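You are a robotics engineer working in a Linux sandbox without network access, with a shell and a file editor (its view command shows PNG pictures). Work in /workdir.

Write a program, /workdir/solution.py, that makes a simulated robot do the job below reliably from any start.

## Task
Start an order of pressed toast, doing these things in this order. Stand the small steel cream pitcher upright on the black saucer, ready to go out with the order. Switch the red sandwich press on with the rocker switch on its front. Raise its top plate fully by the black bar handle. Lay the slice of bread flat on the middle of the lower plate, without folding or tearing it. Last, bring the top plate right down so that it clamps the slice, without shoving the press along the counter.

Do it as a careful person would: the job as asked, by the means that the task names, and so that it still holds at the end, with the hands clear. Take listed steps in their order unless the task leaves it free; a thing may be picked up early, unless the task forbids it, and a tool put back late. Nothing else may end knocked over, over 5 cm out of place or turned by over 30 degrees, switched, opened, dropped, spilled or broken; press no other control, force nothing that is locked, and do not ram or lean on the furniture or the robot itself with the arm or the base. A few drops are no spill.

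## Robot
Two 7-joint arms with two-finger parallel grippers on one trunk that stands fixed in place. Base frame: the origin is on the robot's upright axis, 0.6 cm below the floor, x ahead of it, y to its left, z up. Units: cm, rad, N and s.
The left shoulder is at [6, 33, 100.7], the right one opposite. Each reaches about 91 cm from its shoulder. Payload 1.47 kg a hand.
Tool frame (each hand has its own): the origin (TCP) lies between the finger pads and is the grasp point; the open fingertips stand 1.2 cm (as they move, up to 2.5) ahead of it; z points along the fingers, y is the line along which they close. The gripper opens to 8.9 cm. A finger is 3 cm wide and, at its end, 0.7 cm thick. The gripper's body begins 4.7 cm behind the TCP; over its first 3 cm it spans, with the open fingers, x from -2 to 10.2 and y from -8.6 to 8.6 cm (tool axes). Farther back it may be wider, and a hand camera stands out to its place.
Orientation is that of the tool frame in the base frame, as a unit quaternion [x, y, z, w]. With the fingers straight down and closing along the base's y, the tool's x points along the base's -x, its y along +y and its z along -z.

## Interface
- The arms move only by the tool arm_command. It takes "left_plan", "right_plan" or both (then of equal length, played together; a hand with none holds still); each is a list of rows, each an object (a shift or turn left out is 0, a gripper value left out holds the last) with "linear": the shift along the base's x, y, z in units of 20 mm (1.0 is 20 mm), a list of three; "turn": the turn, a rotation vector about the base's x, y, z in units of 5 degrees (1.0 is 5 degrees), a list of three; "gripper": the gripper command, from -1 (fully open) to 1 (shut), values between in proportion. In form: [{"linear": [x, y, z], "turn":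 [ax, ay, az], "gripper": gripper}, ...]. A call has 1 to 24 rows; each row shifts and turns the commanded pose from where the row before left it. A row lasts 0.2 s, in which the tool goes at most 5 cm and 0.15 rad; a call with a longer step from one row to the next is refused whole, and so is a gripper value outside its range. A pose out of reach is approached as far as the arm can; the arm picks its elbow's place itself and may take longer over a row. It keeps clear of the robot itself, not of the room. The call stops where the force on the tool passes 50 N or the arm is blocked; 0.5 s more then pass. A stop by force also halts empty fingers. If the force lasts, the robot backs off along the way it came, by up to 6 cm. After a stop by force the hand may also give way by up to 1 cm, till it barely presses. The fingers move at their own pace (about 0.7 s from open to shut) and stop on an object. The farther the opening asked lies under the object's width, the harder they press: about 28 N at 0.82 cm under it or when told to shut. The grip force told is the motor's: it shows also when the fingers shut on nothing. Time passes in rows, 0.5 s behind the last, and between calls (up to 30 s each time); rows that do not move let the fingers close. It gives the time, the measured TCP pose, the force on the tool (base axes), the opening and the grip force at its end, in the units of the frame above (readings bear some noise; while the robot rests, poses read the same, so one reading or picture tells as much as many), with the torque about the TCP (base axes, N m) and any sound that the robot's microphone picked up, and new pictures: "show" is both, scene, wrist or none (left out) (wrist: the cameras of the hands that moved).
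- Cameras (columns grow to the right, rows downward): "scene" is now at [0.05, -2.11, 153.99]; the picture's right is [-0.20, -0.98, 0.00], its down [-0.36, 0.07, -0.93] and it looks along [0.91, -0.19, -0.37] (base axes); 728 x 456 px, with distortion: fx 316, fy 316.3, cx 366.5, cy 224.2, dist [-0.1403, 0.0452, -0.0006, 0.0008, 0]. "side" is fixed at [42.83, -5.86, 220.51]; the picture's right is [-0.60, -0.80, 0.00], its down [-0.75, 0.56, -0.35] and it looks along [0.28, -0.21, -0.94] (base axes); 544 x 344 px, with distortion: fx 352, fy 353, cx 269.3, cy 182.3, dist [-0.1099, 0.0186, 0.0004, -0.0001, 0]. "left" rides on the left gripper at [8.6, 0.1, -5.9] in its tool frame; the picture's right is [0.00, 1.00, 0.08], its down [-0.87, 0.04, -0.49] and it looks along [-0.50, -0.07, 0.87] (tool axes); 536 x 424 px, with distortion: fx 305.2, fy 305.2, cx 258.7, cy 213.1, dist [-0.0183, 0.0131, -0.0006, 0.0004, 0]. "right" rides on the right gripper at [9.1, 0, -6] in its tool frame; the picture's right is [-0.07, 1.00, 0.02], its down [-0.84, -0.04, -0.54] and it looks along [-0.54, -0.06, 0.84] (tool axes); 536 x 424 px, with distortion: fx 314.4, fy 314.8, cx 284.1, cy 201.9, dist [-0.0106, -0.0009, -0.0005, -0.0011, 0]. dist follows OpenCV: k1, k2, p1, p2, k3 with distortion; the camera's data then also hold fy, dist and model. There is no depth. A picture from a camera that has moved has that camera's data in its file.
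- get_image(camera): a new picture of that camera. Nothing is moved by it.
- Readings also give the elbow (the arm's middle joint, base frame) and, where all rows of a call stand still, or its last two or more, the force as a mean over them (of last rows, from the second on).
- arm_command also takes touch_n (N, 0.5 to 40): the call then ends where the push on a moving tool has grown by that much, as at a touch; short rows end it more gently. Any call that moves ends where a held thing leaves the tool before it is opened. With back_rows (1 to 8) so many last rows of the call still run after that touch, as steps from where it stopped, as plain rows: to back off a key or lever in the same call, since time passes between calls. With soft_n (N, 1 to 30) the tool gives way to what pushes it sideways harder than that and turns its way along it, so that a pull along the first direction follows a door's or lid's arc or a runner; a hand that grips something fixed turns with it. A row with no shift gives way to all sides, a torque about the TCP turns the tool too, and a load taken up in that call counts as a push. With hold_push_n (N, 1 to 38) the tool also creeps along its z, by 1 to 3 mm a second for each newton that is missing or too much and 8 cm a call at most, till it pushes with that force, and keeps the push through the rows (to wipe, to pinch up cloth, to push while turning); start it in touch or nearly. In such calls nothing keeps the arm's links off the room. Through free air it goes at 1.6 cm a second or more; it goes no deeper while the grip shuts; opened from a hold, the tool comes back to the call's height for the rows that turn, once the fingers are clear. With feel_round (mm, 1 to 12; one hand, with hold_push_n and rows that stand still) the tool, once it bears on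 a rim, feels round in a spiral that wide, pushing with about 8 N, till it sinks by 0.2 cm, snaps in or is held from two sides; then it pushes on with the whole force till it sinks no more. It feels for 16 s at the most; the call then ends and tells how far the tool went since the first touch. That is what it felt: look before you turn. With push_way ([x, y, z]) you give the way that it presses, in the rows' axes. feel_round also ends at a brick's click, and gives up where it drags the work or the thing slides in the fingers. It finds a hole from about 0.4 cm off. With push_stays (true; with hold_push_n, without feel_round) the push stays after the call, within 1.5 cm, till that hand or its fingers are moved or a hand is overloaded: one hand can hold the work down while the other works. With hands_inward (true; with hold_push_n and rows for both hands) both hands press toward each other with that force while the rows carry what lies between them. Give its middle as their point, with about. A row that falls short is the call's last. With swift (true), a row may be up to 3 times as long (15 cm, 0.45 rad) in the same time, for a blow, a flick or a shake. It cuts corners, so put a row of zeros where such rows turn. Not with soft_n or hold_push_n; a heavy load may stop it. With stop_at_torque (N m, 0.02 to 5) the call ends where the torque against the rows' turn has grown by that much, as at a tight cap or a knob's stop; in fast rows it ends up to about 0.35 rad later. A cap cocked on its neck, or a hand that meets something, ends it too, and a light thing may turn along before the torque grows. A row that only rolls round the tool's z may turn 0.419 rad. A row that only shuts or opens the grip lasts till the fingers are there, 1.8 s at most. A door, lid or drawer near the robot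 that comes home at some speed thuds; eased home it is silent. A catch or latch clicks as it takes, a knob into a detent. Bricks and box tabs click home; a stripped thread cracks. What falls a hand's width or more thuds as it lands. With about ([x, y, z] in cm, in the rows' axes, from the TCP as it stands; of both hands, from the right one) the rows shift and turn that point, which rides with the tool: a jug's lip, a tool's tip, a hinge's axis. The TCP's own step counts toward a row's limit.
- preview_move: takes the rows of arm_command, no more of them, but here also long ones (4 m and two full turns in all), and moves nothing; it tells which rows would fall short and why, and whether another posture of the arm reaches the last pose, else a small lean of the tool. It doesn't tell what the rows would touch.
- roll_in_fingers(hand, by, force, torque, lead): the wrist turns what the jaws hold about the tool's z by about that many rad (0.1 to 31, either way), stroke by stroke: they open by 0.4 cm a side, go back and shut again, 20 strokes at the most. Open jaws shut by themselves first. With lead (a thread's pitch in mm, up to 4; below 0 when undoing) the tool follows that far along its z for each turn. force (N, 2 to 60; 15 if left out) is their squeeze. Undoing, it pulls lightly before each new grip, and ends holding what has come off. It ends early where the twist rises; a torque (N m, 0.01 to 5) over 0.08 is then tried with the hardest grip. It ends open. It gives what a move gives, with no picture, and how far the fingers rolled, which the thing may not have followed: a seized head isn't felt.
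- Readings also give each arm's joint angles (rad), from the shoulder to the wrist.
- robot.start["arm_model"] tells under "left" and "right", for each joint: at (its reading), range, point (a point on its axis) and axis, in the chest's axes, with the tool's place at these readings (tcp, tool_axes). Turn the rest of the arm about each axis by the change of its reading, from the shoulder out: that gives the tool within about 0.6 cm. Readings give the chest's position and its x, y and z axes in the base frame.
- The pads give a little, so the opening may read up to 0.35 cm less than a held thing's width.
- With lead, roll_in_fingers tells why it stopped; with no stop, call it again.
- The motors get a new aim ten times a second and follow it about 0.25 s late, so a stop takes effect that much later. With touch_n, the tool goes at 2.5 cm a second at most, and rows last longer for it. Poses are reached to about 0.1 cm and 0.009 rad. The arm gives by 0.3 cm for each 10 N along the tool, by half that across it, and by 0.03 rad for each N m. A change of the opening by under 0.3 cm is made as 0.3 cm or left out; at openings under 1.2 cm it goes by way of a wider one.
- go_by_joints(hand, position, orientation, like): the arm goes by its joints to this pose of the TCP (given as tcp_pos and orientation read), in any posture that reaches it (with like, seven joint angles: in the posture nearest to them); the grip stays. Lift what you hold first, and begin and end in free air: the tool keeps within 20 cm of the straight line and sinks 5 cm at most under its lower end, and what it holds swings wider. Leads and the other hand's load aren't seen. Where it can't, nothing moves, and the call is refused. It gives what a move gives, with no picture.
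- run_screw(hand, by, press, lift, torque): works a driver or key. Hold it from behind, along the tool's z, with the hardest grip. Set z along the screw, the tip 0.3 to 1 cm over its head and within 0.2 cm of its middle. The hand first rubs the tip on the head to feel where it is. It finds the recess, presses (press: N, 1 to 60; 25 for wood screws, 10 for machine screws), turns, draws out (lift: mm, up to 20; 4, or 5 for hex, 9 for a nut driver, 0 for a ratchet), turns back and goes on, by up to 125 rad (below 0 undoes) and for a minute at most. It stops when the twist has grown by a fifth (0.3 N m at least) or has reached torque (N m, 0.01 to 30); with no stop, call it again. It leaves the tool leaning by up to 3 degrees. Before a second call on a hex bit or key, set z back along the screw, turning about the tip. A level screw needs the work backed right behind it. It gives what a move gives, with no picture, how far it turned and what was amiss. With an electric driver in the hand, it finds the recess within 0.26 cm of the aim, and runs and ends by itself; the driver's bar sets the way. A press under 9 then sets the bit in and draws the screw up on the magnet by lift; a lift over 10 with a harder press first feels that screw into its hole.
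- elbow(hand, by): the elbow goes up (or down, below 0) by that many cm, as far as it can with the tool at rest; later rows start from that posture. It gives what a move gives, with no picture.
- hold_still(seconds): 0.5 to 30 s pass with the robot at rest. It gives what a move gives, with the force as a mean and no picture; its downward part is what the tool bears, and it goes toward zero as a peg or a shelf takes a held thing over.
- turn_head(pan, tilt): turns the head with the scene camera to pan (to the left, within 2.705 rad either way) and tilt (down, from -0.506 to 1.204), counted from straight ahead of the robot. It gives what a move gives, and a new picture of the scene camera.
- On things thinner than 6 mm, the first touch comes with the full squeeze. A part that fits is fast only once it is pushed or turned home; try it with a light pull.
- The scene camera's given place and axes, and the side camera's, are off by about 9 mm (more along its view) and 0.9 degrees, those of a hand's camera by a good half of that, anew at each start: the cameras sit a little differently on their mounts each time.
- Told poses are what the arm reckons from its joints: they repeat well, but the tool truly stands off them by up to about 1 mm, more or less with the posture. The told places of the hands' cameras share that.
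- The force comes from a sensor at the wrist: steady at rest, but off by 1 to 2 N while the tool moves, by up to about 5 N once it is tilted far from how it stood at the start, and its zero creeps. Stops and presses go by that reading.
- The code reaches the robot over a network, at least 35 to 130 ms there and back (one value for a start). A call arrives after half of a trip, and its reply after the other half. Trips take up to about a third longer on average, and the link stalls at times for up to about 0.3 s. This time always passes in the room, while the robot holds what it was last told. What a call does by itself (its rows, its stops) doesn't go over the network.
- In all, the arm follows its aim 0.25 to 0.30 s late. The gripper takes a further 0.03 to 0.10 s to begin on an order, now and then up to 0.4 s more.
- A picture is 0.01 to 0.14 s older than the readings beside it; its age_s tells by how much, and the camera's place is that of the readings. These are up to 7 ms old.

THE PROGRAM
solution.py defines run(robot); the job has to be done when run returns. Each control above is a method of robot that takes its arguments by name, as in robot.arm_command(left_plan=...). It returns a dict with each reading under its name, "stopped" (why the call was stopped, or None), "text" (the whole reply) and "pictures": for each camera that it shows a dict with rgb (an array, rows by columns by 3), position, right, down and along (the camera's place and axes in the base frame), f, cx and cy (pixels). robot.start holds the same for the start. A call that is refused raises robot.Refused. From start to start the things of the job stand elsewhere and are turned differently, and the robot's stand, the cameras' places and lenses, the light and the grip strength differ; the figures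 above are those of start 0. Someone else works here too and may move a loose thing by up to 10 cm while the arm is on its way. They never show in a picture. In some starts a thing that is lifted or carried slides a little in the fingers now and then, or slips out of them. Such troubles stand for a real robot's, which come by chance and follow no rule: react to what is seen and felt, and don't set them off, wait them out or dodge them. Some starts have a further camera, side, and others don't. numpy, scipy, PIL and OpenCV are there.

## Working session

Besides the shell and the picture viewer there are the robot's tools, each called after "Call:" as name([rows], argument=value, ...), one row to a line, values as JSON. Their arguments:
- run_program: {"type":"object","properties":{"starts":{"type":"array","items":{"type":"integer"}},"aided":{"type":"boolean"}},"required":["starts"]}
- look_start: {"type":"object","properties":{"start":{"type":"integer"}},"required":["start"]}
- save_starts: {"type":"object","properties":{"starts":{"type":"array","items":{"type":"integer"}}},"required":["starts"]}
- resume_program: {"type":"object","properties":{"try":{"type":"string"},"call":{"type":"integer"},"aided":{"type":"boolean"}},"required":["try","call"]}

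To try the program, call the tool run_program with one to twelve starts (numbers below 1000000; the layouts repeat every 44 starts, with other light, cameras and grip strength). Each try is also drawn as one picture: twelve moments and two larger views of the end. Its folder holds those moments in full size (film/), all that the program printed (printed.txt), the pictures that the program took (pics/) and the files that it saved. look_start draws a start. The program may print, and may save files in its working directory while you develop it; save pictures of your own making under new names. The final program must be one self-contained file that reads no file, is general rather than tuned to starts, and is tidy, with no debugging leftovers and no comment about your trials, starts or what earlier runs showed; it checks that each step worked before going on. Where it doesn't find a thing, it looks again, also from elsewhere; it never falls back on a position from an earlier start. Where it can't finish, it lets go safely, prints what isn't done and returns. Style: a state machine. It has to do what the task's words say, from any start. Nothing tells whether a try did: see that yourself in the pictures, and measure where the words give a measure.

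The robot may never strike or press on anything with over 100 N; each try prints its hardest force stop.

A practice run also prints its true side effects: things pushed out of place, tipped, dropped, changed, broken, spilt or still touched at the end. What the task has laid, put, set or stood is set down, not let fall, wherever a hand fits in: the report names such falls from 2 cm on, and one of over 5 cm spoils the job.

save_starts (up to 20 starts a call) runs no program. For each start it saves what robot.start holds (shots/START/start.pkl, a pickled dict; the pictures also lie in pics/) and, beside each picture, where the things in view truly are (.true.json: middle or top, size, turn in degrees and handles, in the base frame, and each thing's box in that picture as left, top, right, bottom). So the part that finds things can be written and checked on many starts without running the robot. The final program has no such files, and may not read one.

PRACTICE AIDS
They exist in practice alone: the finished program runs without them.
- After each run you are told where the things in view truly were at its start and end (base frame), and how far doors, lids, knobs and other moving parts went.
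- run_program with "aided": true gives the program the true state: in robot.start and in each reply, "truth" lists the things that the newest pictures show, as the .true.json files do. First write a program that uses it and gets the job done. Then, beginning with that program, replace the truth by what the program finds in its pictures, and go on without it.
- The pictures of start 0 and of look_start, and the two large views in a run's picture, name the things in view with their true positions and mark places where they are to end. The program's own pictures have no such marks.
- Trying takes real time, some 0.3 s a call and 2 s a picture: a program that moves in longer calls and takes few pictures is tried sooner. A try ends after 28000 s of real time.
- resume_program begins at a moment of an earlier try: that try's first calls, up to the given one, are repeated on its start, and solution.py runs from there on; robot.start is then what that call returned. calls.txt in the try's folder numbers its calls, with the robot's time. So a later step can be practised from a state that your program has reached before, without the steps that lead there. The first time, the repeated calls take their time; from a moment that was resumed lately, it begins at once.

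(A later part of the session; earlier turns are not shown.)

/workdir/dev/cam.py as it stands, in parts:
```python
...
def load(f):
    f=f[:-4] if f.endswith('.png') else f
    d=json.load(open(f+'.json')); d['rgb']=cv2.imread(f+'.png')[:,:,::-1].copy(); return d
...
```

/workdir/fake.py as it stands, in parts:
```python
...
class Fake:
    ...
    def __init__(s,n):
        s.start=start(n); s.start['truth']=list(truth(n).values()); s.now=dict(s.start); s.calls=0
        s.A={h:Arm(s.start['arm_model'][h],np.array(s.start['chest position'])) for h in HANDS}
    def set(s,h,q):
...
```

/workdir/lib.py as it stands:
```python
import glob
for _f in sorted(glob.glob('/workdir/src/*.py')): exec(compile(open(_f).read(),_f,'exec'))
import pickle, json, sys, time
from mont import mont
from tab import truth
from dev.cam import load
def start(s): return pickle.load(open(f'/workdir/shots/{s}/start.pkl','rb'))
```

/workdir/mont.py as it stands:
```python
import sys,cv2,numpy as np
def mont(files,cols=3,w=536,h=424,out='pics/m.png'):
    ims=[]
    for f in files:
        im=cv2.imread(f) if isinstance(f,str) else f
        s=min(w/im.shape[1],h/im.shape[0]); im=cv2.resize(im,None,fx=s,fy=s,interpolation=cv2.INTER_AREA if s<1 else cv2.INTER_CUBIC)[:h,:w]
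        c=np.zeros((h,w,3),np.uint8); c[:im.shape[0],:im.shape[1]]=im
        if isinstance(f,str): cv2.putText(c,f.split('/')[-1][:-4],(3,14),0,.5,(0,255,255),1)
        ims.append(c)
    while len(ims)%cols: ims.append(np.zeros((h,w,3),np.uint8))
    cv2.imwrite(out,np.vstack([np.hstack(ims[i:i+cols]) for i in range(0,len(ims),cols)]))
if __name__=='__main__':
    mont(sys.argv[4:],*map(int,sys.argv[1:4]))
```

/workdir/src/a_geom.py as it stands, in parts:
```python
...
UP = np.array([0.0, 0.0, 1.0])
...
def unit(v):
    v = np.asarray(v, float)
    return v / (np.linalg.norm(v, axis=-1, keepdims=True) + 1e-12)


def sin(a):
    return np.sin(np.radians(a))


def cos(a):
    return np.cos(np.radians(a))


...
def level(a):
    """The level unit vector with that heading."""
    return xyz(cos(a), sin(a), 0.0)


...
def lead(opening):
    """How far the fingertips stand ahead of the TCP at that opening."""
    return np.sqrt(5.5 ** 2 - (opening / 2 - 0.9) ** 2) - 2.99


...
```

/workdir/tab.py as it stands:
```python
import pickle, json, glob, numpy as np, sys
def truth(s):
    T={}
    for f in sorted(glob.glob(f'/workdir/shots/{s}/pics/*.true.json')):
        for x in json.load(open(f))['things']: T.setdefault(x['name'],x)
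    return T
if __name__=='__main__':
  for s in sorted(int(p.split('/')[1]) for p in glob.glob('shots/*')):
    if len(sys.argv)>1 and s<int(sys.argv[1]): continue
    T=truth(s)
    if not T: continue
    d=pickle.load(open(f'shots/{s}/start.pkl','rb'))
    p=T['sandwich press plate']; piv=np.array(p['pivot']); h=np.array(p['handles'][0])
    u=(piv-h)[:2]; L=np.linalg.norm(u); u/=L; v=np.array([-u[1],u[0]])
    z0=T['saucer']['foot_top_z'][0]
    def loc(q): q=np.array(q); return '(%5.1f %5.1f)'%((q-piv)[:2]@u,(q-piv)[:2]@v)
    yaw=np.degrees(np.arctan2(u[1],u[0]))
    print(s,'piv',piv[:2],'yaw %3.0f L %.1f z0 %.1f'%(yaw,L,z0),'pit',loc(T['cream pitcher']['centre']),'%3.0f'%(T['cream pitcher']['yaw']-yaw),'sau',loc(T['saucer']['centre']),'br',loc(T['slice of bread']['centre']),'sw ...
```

View /workdir/runs/010_start11/film.png

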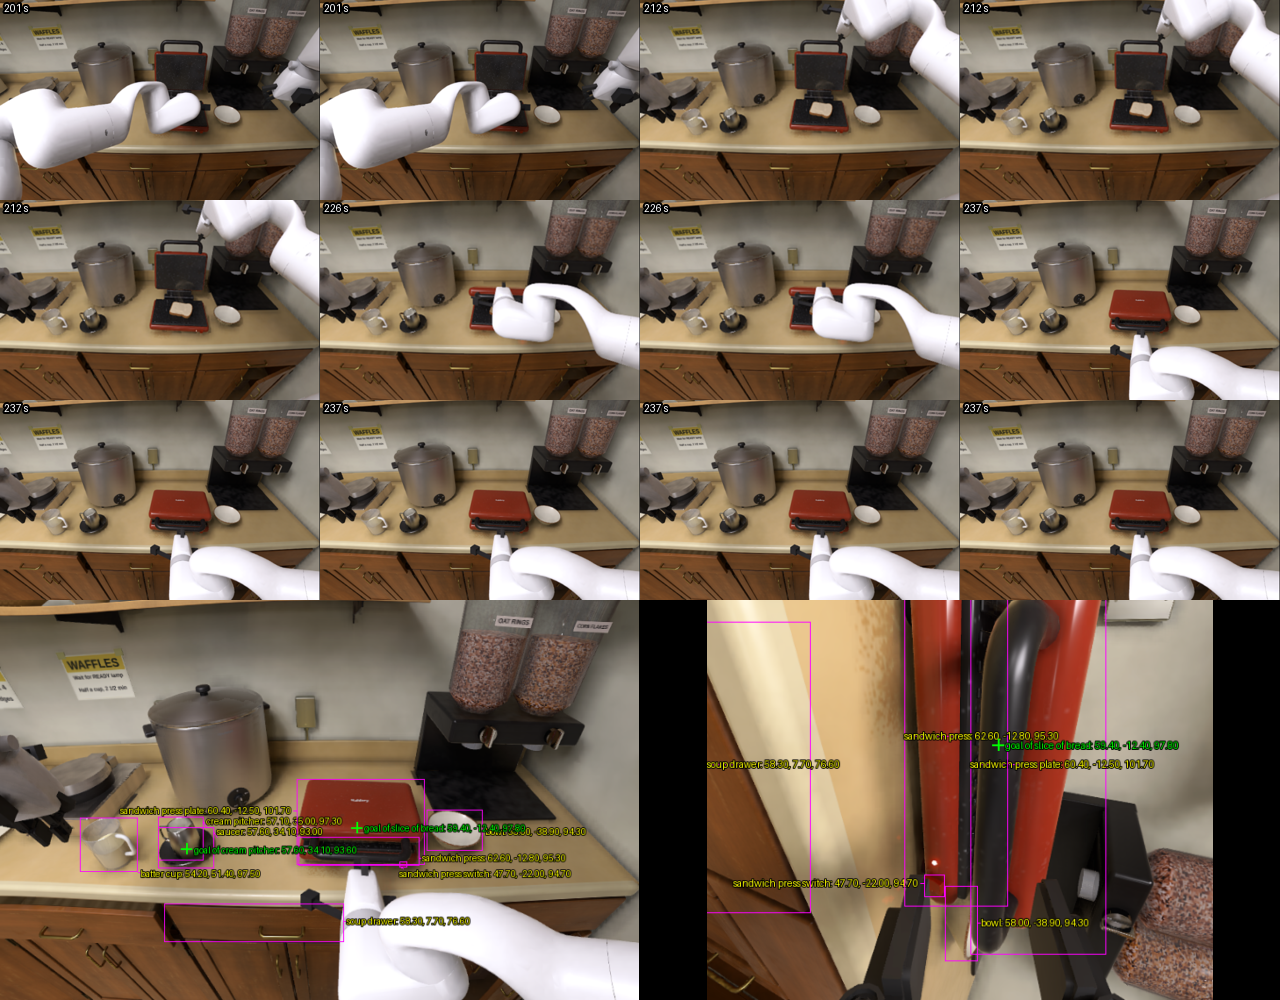

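```bash
cd /workdir && ls runs/*/v*.pkl | tr '\n' ' '; python3 mont.py 3 600 376 $(for s in 0 2 3 4 5 6 7 8 9 10 12 13; do ls shots/$s/pics/*scene.png; done)
```

```text
runs/005_start11/v01_left_pit.pkl runs/005_start11/v02_left_pit.pkl runs/005_start11/v03_left_pressside.pkl runs/005_start11/v04_left_pre.pkl runs/005_start11/v05_left_at.pkl runs/005_start11/v06_left_over.pkl runs/005_start11/v07_left_set.pkl runs/005_start11/v08_right_press.pkl runs/005_start11/v09_right_press.pkl runs/005_start11/v10_right_press.pkl runs/005_start11/v11_right_sw.pkl runs/005_start11/v12_right_sw.pkl runs/005_start11/v13_right_swon.pkl runs/005_start11/v14_right_on.pkl runs/005_start11/v15_right_on.pkl runs/006_start11/v01_right_bar.pkl runs/006_start11/v02_right_cage.pkl runs/006_start11/v03_right_top.pkl runs/006_start11/v04_right_top.pkl runs/006_start11/v05_right_plate.pkl runs/006_start11/v06_scene_.pkl runs/006_start11/v07_right_plate.pkl runs/006_start11/v08_scene_.pkl runs/007_start11/v01_left_edge.pkl runs/007_start11/v02_left_dragged.pkl runs/007_start11/v03_left_pre.pkl runs/007_start11/v04_left_under.pkl runs/007_start11/v05_left_shut.pkl runs/007_start11/v06_left_up.pkl runs/009_start11/v01_left_laid.pkl runs/009_start11/v02_scene_laid.pkl runs/010_start11/v01_right_bar.pkl runs/010_start11/v02_right_shut.pkl runs/010_start11/v03_scene_shut.pkl 
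```

View /workdir/pics/m.png

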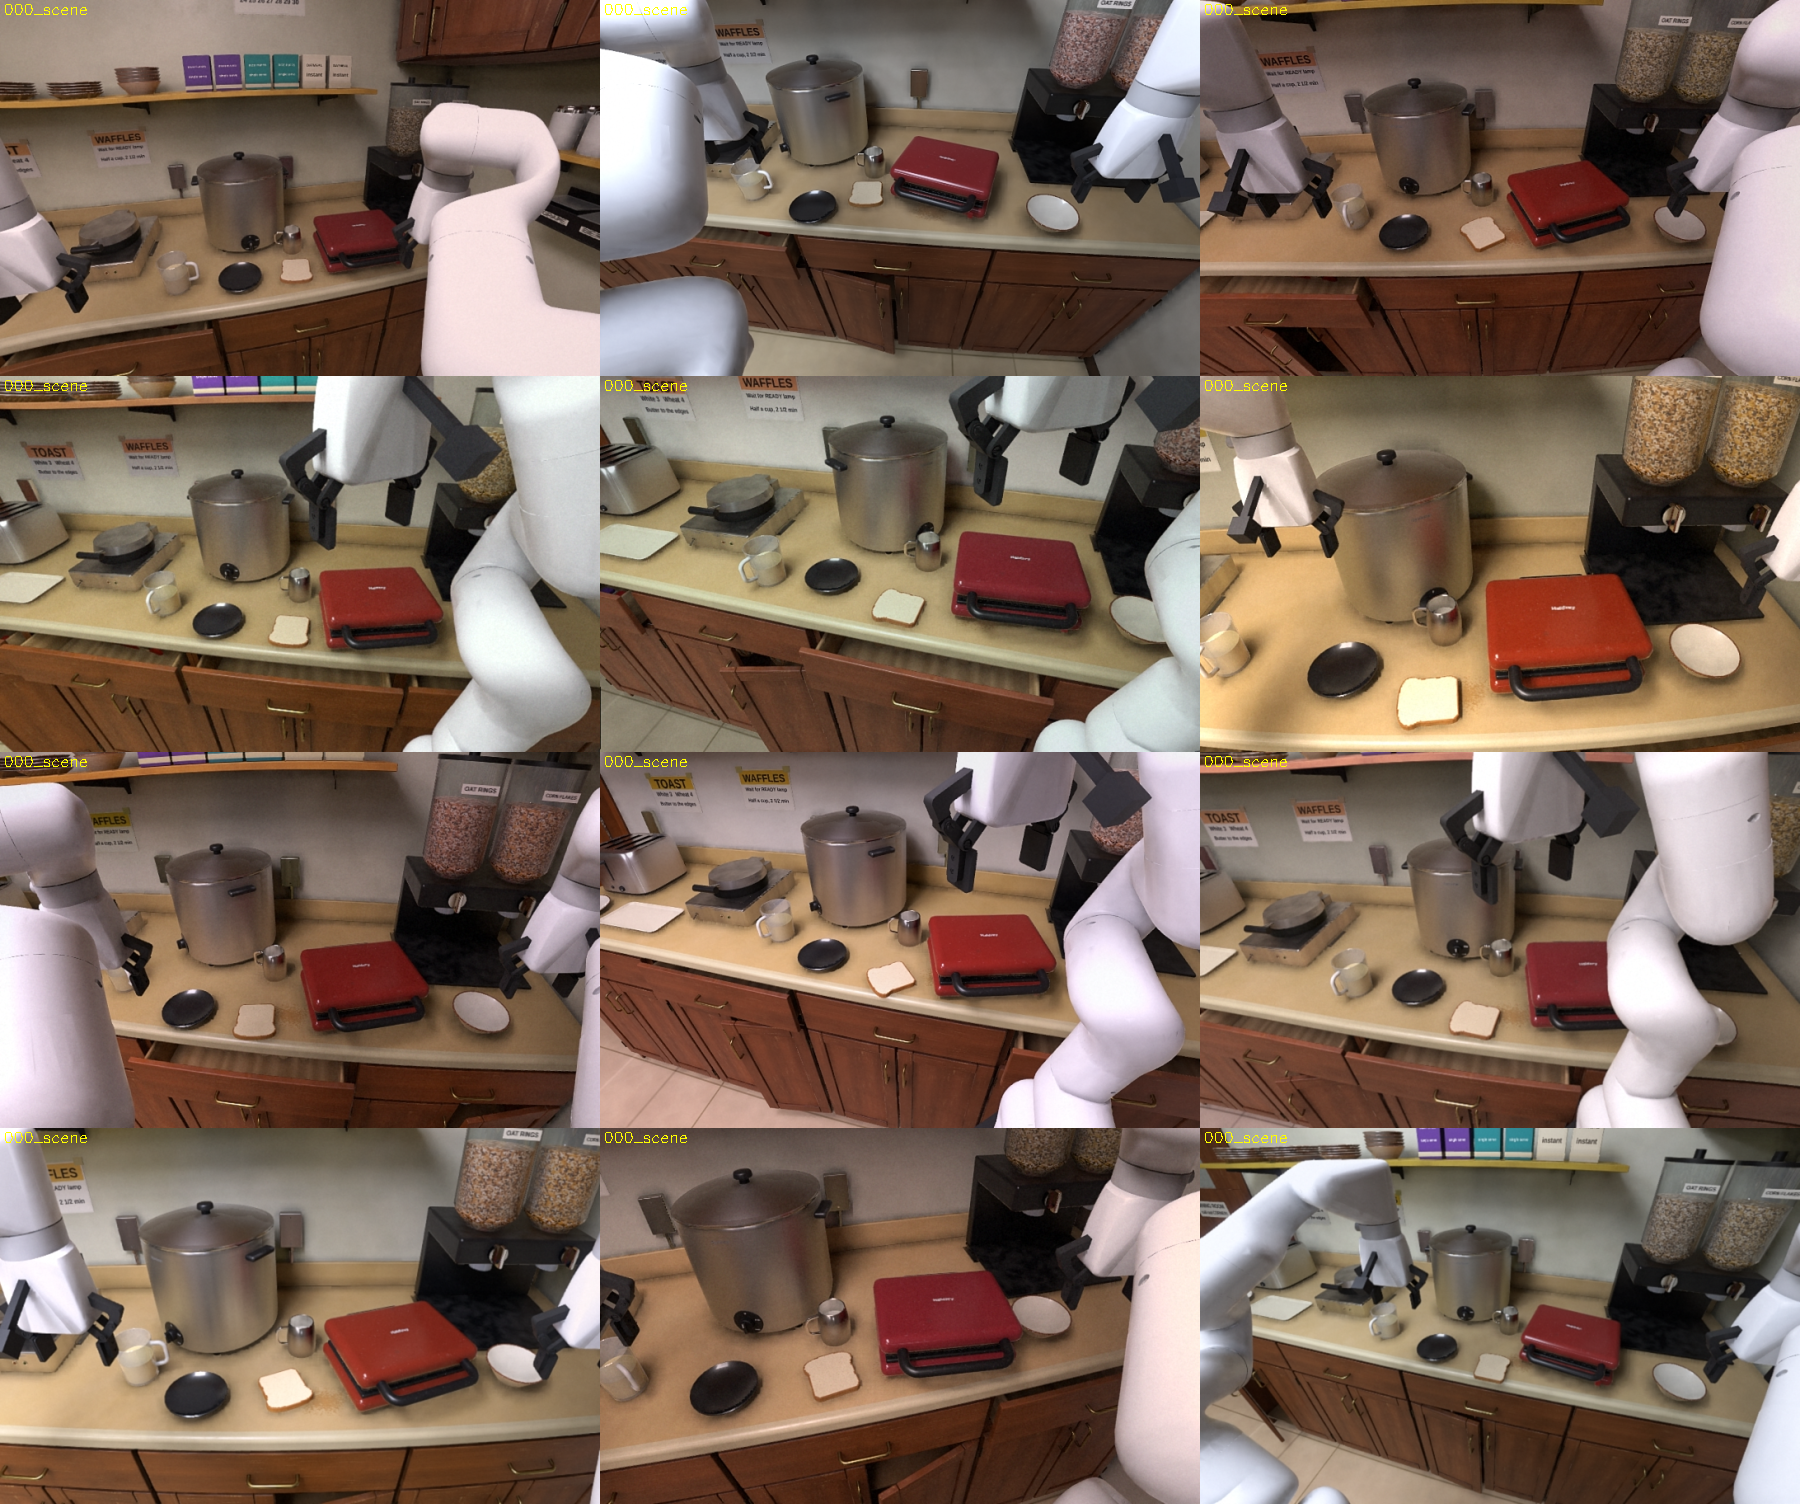

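```bash
cd /workdir && python3 - <<'EOF'
from lib import *
np.set_printoptions(precision=1,suppress=True,linewidth=170)
for s in range(20):
    T=truth(s)
    if not T: continue
    d=start(s); p=T['sandwich press plate']; c=d['pictures']['scene']
    print(s,p['now'],p['handles'][0],T.get('sandwich press switch',{}).get('now'),'pit',T['cream pitcher'].get('size'),'sau',T['saucer'].get('size'),'br',T['slice of bread'].get('size'),'f',round(c['f']),np.array(d['head pan, tilt']),np.array(d['left_tcp_pos']),np.array(d['right_tcp_pos']))
print(truth(11)['slice of bread'],truth(11)['cream pitcher'],truth(11)['saucer'],truth(11)['sandwich press plate'])
print(sorted({k for s in range(20) for k in truth(s)}))
EOF
```

```text
0 -0.0 [58.2, -37.9, 100.6] -7.0 pit [10.7, 7.6, 9.0] sau [14.4, 14.4, 2.1] br None f 316 [-0.2  0.4] [ 32.7  32.9 123. ] [ 32.7 -33.  122.9]
2 -0.0 [55.4, -6.7, 100.0] -7.0 pit [10.7, 7.6, 9.0] sau [14.4, 14.4, 2.1] br None f 337 [-0.   0.7] [ 43.4  33.  123. ] [ 32.7 -33.  123. ]
3 -0.0 [50.2, -25.6, 99.8] None pit [10.7, 7.6, 9.0] sau [14.4, 14.4, 2.1] br None f 343 [-0.   0.6] [ 32.7  33.  123. ] [ 32.7 -33.  122.9]
4 -0.0 [30.1, -48.4, 100.3] -7.0 pit [10.7, 7.6, 9.0] sau [14.4, 14.4, 2.1] br None f 360 [-0.5  0.5] [ 32.7  33.  123. ] [ 19.4 -25.5 140. ]
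5 -0.0 [32.3, -44.9, 99.4] None pit [10.7, 7.6, 9.0] sau [14.4, 14.4, 2.1] br None f 414 [-0.4  0.6] [ 32.7  33.  123. ] [ 18.7 -26.  139.2]
6 -0.0 [36.5, -10.0, 99.3] -7.0 pit [10.7, 7.6, 9.0] sau [14.4, 14.4, 2.1] br None f 449 [0.  0.6] [ 43.4  33.1 122.9] [ 32.7 -33.  123. ]
7 -0.0 [45.8, -14.1, 100.8] -7.0 pit [10.7, 7.6, 9.0] sau [14.4, 14.4, 2.1] br None f 361 [0.  0.6] [ 32.8  33.  122.9] [ 32.7 -33.1 122.9]
8 -0.0 [29.5, -48.9, 100.6] -7.0 pit [10.7, 7.6, 9.0] sau [14.4, 14.4, 2.1] br None f 387 [-0.5  0.6] [ 32.7  33.  122.8] [ 17.4 -26.9 140.4]
9 -0.0 [20.9, -48.1, 100.4] None pit [10.7, 7.6, 9.0] sau [14.4, 14.4, 2.1] br None f 379 [-0.6  0.6] [ 32.7  33.  123. ] [ 20.4 -24.7 140.2]
10 -0.0 [51.6, -23.8, 99.6] -7.0 pit [10.7, 7.6, 9.0] sau [14.4, 14.4, 2.1] br None f 448 [0.1 0.6] [ 32.7  33.  122.9] [ 32.8 -33.  123. ]
11 -0.0 [44.4, -10.5, 100.5] -7.0 pit [10.7, 7.6, 9.0] sau [14.4, 14.4, 2.1] br None f 342 [-0.1  0.6] [ 32.7  33.  122.9] [ 32.6 -33.  123. ]
12 -0.0 [42.5, -18.1, 99.2] -7.0 pit [10.7, 7.6, 9.0] sau [14.4, 14.4, 2.1] br None f 432 [-0.1  0.7] [ 32.7  33.  122.9] [ 32.8 -33.  122.9]
13 -0.0 [53.3, -8.0, 99.3] -7.0 pit [10.7, 7.6, 9.0] sau [14.4, 14.4, 2.1] br None f 309 [0.2 0.6] [ 43.4  33.  122.9] [ 32.7 -33.  123. ]
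14 -0.0 [50.9, -18.9, 100.6] -7.0 pit [10.7, 7.6, 9.0] sau [14.4, 14.4, 2.1] br None f 342 [-0.1  0.6] [ 32.7  33.  122.9] [ 32.7 -33.  122.9]
15 -0.0 [24.7, -51.8, 98.9] -7.0 pit [10.7, 7.6, 9.0] sau [14.4, 14.4, 2.1] br None f 378 [-0.7  0.6] [ 32.8  33.  123. ] [ 18.  -26.5 138.7]
16 -0.0 [55.3, -16.0, 100.7] -7.0 pit [10.7, 7.6, 9.0] sau [14.4, 14.4, 2.1] br None f 407 [0.1 0.5] [ 43.4  33.  122.9] [ 32.8 -33.  122.9]
17 -0.0 [45.0, -5.3, 100.8] -7.0 pit [10.7, 7.6, 9.0] sau [14.4, 14.4, 2.1] br None f 304 [0.2 0.5] [ 32.7  33.  123. ] [ 32.7 -33.  122.9]
18 -0.0 [24.3, -51.9, 99.0] -7.0 pit [10.7, 7.6, 9.0] sau [14.4, 14.4, 2.1] br None f 386 [-0.8  0.5] [ 32.7  33.1 123. ] [ 19.  -25.8 138.8]
19 -0.0 [64.0, 5.6, 100.9] -7.0 pit [10.7, 7.6, 9.0] sau [14.4, 14.4, 2.1] br None f 409 [0.3 0.7] [ 32.7  33.  123. ] [ 32.7 -33.  122.9]
{'name': 'slice of bread', 'centre': [51.1, 14.2, 92.6], 'corners': [[45.5, 18.2, 92.3], [47.1, 8.7, 92.9], [56.8, 10.5, 92.6], [54.1, 20.4, 93.0]], 'top_z': 93.2, 'box': [88, 184, 173, 245]} {'name': 'cream pitcher', 'centre': [69.0, 14.6, 96.4], 'size': [10.7, 7.6, 9.0], 'yaw': 80.0, 'tilt': 0, 'foot_top_z': [91.9, 100.9], 'handles': [[69.8, 19.4, 97.1]], 'box': [103, 273, 168, 338]} {'name': 'saucer', 'centre': [57.6, 34.1, 93.0], 'size': [14.4, 14.4, 2.1], 'yaw': 158.0, 'tilt': 0, 'foot_top_z': [91.9, 94.1], 'box': [208, 226, 290, 288]} {'name': 'sandwich press plate', 'centre': [60.3, -12.5, 101.2], 'handles': [[44.4, -10.5, 100.5]], 'moves': 'turns', 'axis': [0.12, 0.99, 0.0], 'pivot': [74.3, -14.2, 99.1], 'now': -0.0, 'shut_open': [0.0, 100.0], 'box': [-21, 198, 45, 345]}
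['batter cup', 'berry bin lid', 'berry jam portion', 'bowl', 'corn flake knob', 'cream pitcher', 'grape bin lid', 'grape jelly portion', 'oat ring knob', 'orange bin lid', 'sandwich press', 'sandwich press plate', 'sandwich press switch', 'saucer', 'slice of bread', 'soup kettle heat dial', 'soup kettle lid', 'sugar pourer', 'sugar pourer lid']
```

```bash
cd /workdir && python3 - <<'EOF'
from lib import *
import glob
fs=['005_start11/v01','005_start11/v02','005_start11/v03','005_start11/v04','005_start11/v06','005_start11/v07','005_start11/v08','005_start11/v10','005_start11/v11','005_start11/v13','005_start11/v14','009_start11/v01']
ims=[pickle.load(open(glob.glob('runs/'+f+'*')[0],'rb'))['rgb'][:,:,::-1] for f in fs]
mont(ims,4,480,380)
EOF
```

```text
(no output)
```

View /workdir/pics/m.png

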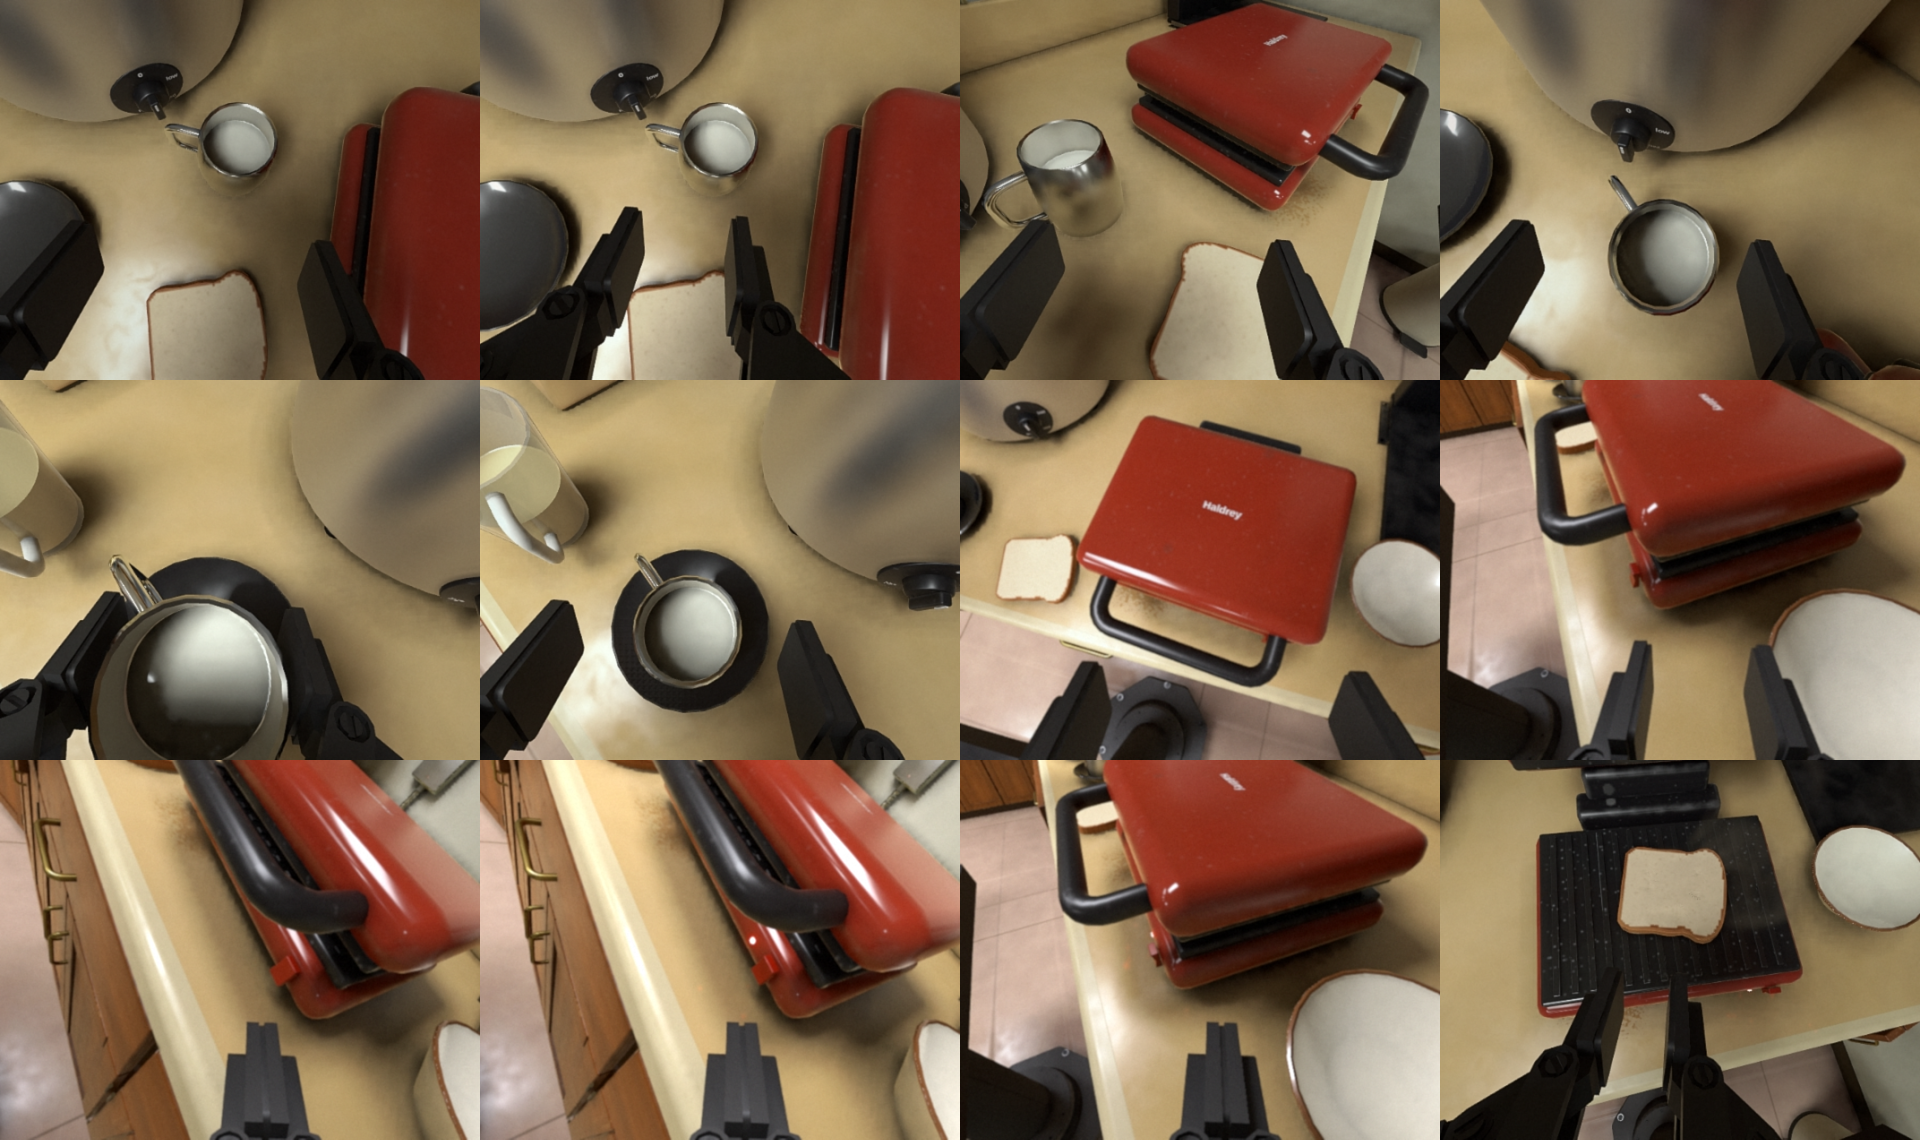

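```bash
cd /workdir && cat room.py && python3 room.py 2>/dev/null | cut -c1-220 | head -30; cat > src/e_view.py <<'EOF'
# ---------------------------------------------------------------- pictures

class View:
    """One picture, with its camera's place and the maps in which things are looked for."""

    def __init__(self, picture):
        self.at = np.array(picture["position"], float)
        self.axes = np.array([picture["right"], picture["down"], picture["along"]], float)
        self.focal = np.array([picture["f"], picture.get("fy", picture["f"])])
        self.centre = np.array([picture["cx"], picture["cy"]])
        self.distortion = picture.get("dist", np.zeros(5))
        self.rgb = np.asarray(picture["rgb"], np.float32)
        red, green, blue = np.log(cv2.GaussianBlur(self.rgb, (0, 0), 0.6) + 12).transpose(2, 0, 1)
        self.dark, self.pale, self.red, self.grey = -red, blue, red - green, blue - red
        self.shown = np.ones(red.shape, np.float32)

    def pixels(self, points):
        seen = (points - self.at) @ self.axes.T
        x, y = np.moveaxis(np.clip(seen[..., :2] / np.maximum(seen[..., 2:], 0.01), -9, 9), -1, 0)
        k1, k2, p1, p2, k3 = self.distortion
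        r2 = np.minimum(x * x + y * y, 2.5)
        radial = np.maximum(1 + k1 * r2 + k2 * r2 ** 2 + k3 * r2 ** 3, 0.7)
        return self.centre + self.focal * np.stack([x * radial + 2 * p1 * x * y + p2 * (r2 + 2 * x * x),
                                                    y * radial + 2 * p2 * x * y + p1 * (r2 + 2 * y * y)], -1)

    def sample(self, image, pixels, masked=True):
        """The map's values at these pixels: NaN outside the picture and where the robot is in the way."""
        where = np.moveaxis(pixels[..., ::-1], -1, 0)
        return ndimage.map_coordinates(np.where(self.shown > 0, image, np.nan) if masked else image, where,
                                       order=1, cval=np.nan)

    def read(self, image, points):
        return self.sample(image, self.pixels(points))

    def hide(self, centres, radii):
        """Marks what these balls cover."""
        for centre, radius in zip(centres, radii):
            if (centre - self.at) @ self.axes[2] > radius + 1:
                hull = cv2.convexHull(self.pixels(centre + radius * BALL).astype(np.int32))
                cv2.fillConvexPoly(self.shown, hull, 0)

    def silhouette(self, points, n=120):
        """Points spread along the outline of a convex body that is given by its corners."""
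        pixels = self.pixels(points)
        hull = cv2.convexHull(pixels.astype(np.float32), clockwise=True, returnPoints=False)[:, 0]
        return spread(points[hull], n)


def spread(corners, n):
    """That many points at equal steps round a polygon."""
    loop = np.vstack([corners, corners[:1]])
    run = np.r_[0, np.cumsum(np.linalg.norm(np.diff(loop, axis=0), axis=1))]
    return np.column_stack([np.interp((np.arange(n) + 0.5) / n * run[-1], run, column) for column in loop.T])


def ring(radius, height, n=48):
    return radius * level(np.arange(n) * 360 / n) + height * UP


def slab(middle, half, corner, n=32):
    """The corners of a level rectangle with round corners."""
    out = level((np.arange(n) + 0.5) * 360 / n)
    return middle + np.sign(out) * (np.r_[half, 0] - corner) + corner * out


BALL = np.vstack([ring(cos(a), sin(a), 12) for a in range(-75, 76, 30)])


def edges(view, image, outline, reach, masked=True):
    """Looks across an outline (anticlockwise as seen) for where the map falls most steeply outward.

    Gives those pixels, the outward directions and the size of the fall."""
    pixels = view.pixels(outline)
    out = unit(np.roll(pixels, -1, 0) - np.roll(pixels, 1, 0))[:, ::-1] * [-1, 1]
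    steps = np.arange(-reach - 2, reach + 2.1, 0.25)
    profile = view.sample(image, pixels[:, None] + steps[:, None] * out[:, None], masked)
    fall, steps = ndimage.uniform_filter1d(np.nan_to_num(profile[:, :-8] - profile[:, 8:]), 5, axis=1), steps[4:-4]
    best = (fall * (1 - 0.4 * (steps / steps[-1]) ** 2)).argmax(1)
    size = np.where(np.isnan(profile[:, profile.shape[1] // 2]), np.nan, fall[np.arange(len(best)), best])
    return pixels + steps[best, None] * out, out, size


def settle(misses, values, spreads, prior, weights, scale):
    """A few robust least-squares steps that make the misses (pixels) small, held loosely to the prior."""
    for _ in range(4):
        miss = misses(values)
        J = np.column_stack([(misses(values + 0.01 * step) - miss) / 0.01 for step in np.eye(len(values))])
        w = weights / (1 + (miss / scale) ** 2) ** 2
        values = values - np.linalg.solve((J.T * w) @ J + np.diag(spreads ** -2.0),
                                          (J.T * w) @ miss + (values - prior) / spreads ** 2)
    return values

EOF
cat > t.py <<'EOF'
from lib import *
import glob
def finger_parts(w):
    tip=lead(w); P=[]
    for s in (1,-1):
        pad=[(x*a,s*y,z) for a in(1,-1) for y in (w/2,w/2+.15) for x,z in ((1.2,tip-.1),(1.41,tip-.19),(1.5,tip-.4),(1.5,tip-3.7),(1.41,tip-3.91),(1.2,tip-4.0))]
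        plate=[(a*1.6,s*y,z) for a in(1,-1) for y in (w/2+.15,w/2+.65) for z in(tip,tip-4.0)]
        P+=[np.array(pad),np.array(plate)]
    return P
ims=[]
for f in ['005_start11/v04','005_start11/v02','005_start11/v08','005_start11/v10']:
    p=pickle.load(open(glob.glob('runs/'+f+'*')[0],'rb')); v=View(p); pos,R=p['pose']; k=3
    im=cv2.resize((255*(p['rgb'][:,:,::-1]/255.)**.6).astype(np.uint8),None,fx=k,fy=k,interpolation=cv2.INTER_CUBIC)
    for P in finger_parts(p['opening']):
        o=v.silhouette(pos+P@R.T,200); cv2.polylines(im,[((v.pixels(o)+.5)*k).astype(np.int32)],True,(0,255,0))
    ims.append(im[200*k:])
mont(ims,1,1608,672//1); 
im=cv2.imread('pics/m.png'); cv2.imwrite('pics/m.png',cv2.resize(np.hstack([im[:1344],im[1344:]]),None,fx=.6,fy=.6,interpolation=cv2.INTER_AREA))
EOF
python3 t.py
```

```text
from tab import *
from dev.cam import *
def frame(s):
    """room frame from fixtures: origin at the oat ring knob's middle"""
    T=truth(s); off={'oat ring knob':(1.55,0),'corn flake knob':(1.6,-20.05),'grape bin lid':(-42.7,-37.3),'berry bin lid':(-53.9,-37.3)}
    have=[n for n in off if n in T]
    if not have: return None
    a=T[have[0]]['axis']; yaw=np.arctan2(a[1],a[0]); M=np.array([[np.cos(yaw),-np.sin(yaw),0],[np.sin(yaw),np.cos(yaw),0],[0,0,1]])
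    o=np.array(T[have[0]]['pivot'])-M@np.r_[off[have[0]],0]; o[2]=T['saucer']['foot_top_z'][0]
    return o,M,np.degrees(yaw)
if __name__=='__main__':
  other={}
  for s in range(20):
    T=truth(s)
    if not T: continue
    f=frame(s)
    if f is None: print(s,[n for n in T if n.split()[0] not in('cream','saucer','sandwich','slice')]); continue
    o,M,yaw=f; L=lambda p:np.round((np.array(p)-o)@M).astype(int)
    p=T['sandwich press plate']; py=np.degrees(np.arctan2(-p['axis'][0],p['axis'][1]))-yaw
    print(s,'yaw %.0f'%yaw,'robot',L([0,0,0])[:2],'press',L(p['centre'])[:2],'%.0f'%py,'pit',L(T['cream pitcher']['centre'])[:2],'%.0f'%(T['cream pitcher']['yaw']-yaw),'sau',L(T['saucer']['centre'])[:2],'br',L(T['slice of bread']['centre'])[:2])
    for n,x in T.items():
        if n.split()[0] not in('cream','saucer','sandwich','slice') and 'portion' not in n: other.setdefault(n,[]).append((L(x['centre']),x.get('size'),x.get('now')))
  for n,v in other.items(): a=np.array([x[0] for x in v]); print(n,a.min(0),a.max(0),v[0][1],[x[2] for x in v] if 'drawer' in n else '')
0 ['batter cup']
2 ['bowl', 'batter cup']
3 ['sugar pourer', 'batter cup', 'bowl']
4 []
5 []
6 yaw 4 robot [-62  35] press [-11  23] 2 pit [-4 49] 87 sau [-15  68] br [-22  49]
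7 yaw -5 robot [-75  31] press [-13  25] 16 pit [-3 52] 79 sau [-23  71] br [-24  52]
8 []
9 []
10 yaw 4 robot [-76  48] press [-11  25] 17 pit [-2 50] 102 sau [-19  72] br [-17  52]
11 yaw -3 robot [-72  44] press [-11  35] -4 pit [-4 63] 83 sau [-16  81] br [-21  61]
12 ['batter cup', 'soup kettle heat dial', 'bowl']
13 yaw -3 robot [-82  36] press [-13  28] -10 pit [-3 53] 90 sau [-21  74] br [-25  52]
14 yaw 5 robot [-76  50] press [-11  27] 1 pit [-2 52] 104 sau [-23  74] br [-22  51]
15 []
16 yaw 6 robot [-82  46] press [-13  28] 12 pit [-3 53] 81 sau [-16  72] br [-16  54]
17 yaw -7 robot [-78  29] press [-17  32] 10 pit [-8 58] 99 sau [-22  79] br [-21  58]
18 []
19 ['batter cup']
sugar pourer [-55 -22  50] [-37 -22  51] [7.1, 7.1, 11.1] 
grape bin lid [-43 -30  26] [-43 -30  29] None 
oat ring knob [ 0  0 26] [ 0  0 27] None 
soup kettle lid [15 59 32] [15 59 32] [33.0, 32.4, 6.3] 
sugar pourer lid [-64 -22  56] [-37 -22  58] None 
bowl [-24  -7   2] [-12   9   2] [15.0, 15.0, 4.7] 
soup kettle heat dial [ 0 50  5] [ 0 50  5] None 
berry bin lid [-54 -30  26] [-54 -30  28] None 
corn flake knob [  0 -20  26] [  0 -20  26] None 
orange bin lid [-65 -30  26] [-65 -30  27] None 
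batter cup [-20  86   6] [-11 100   6] [12.8, 9.4, 11.0] 
```

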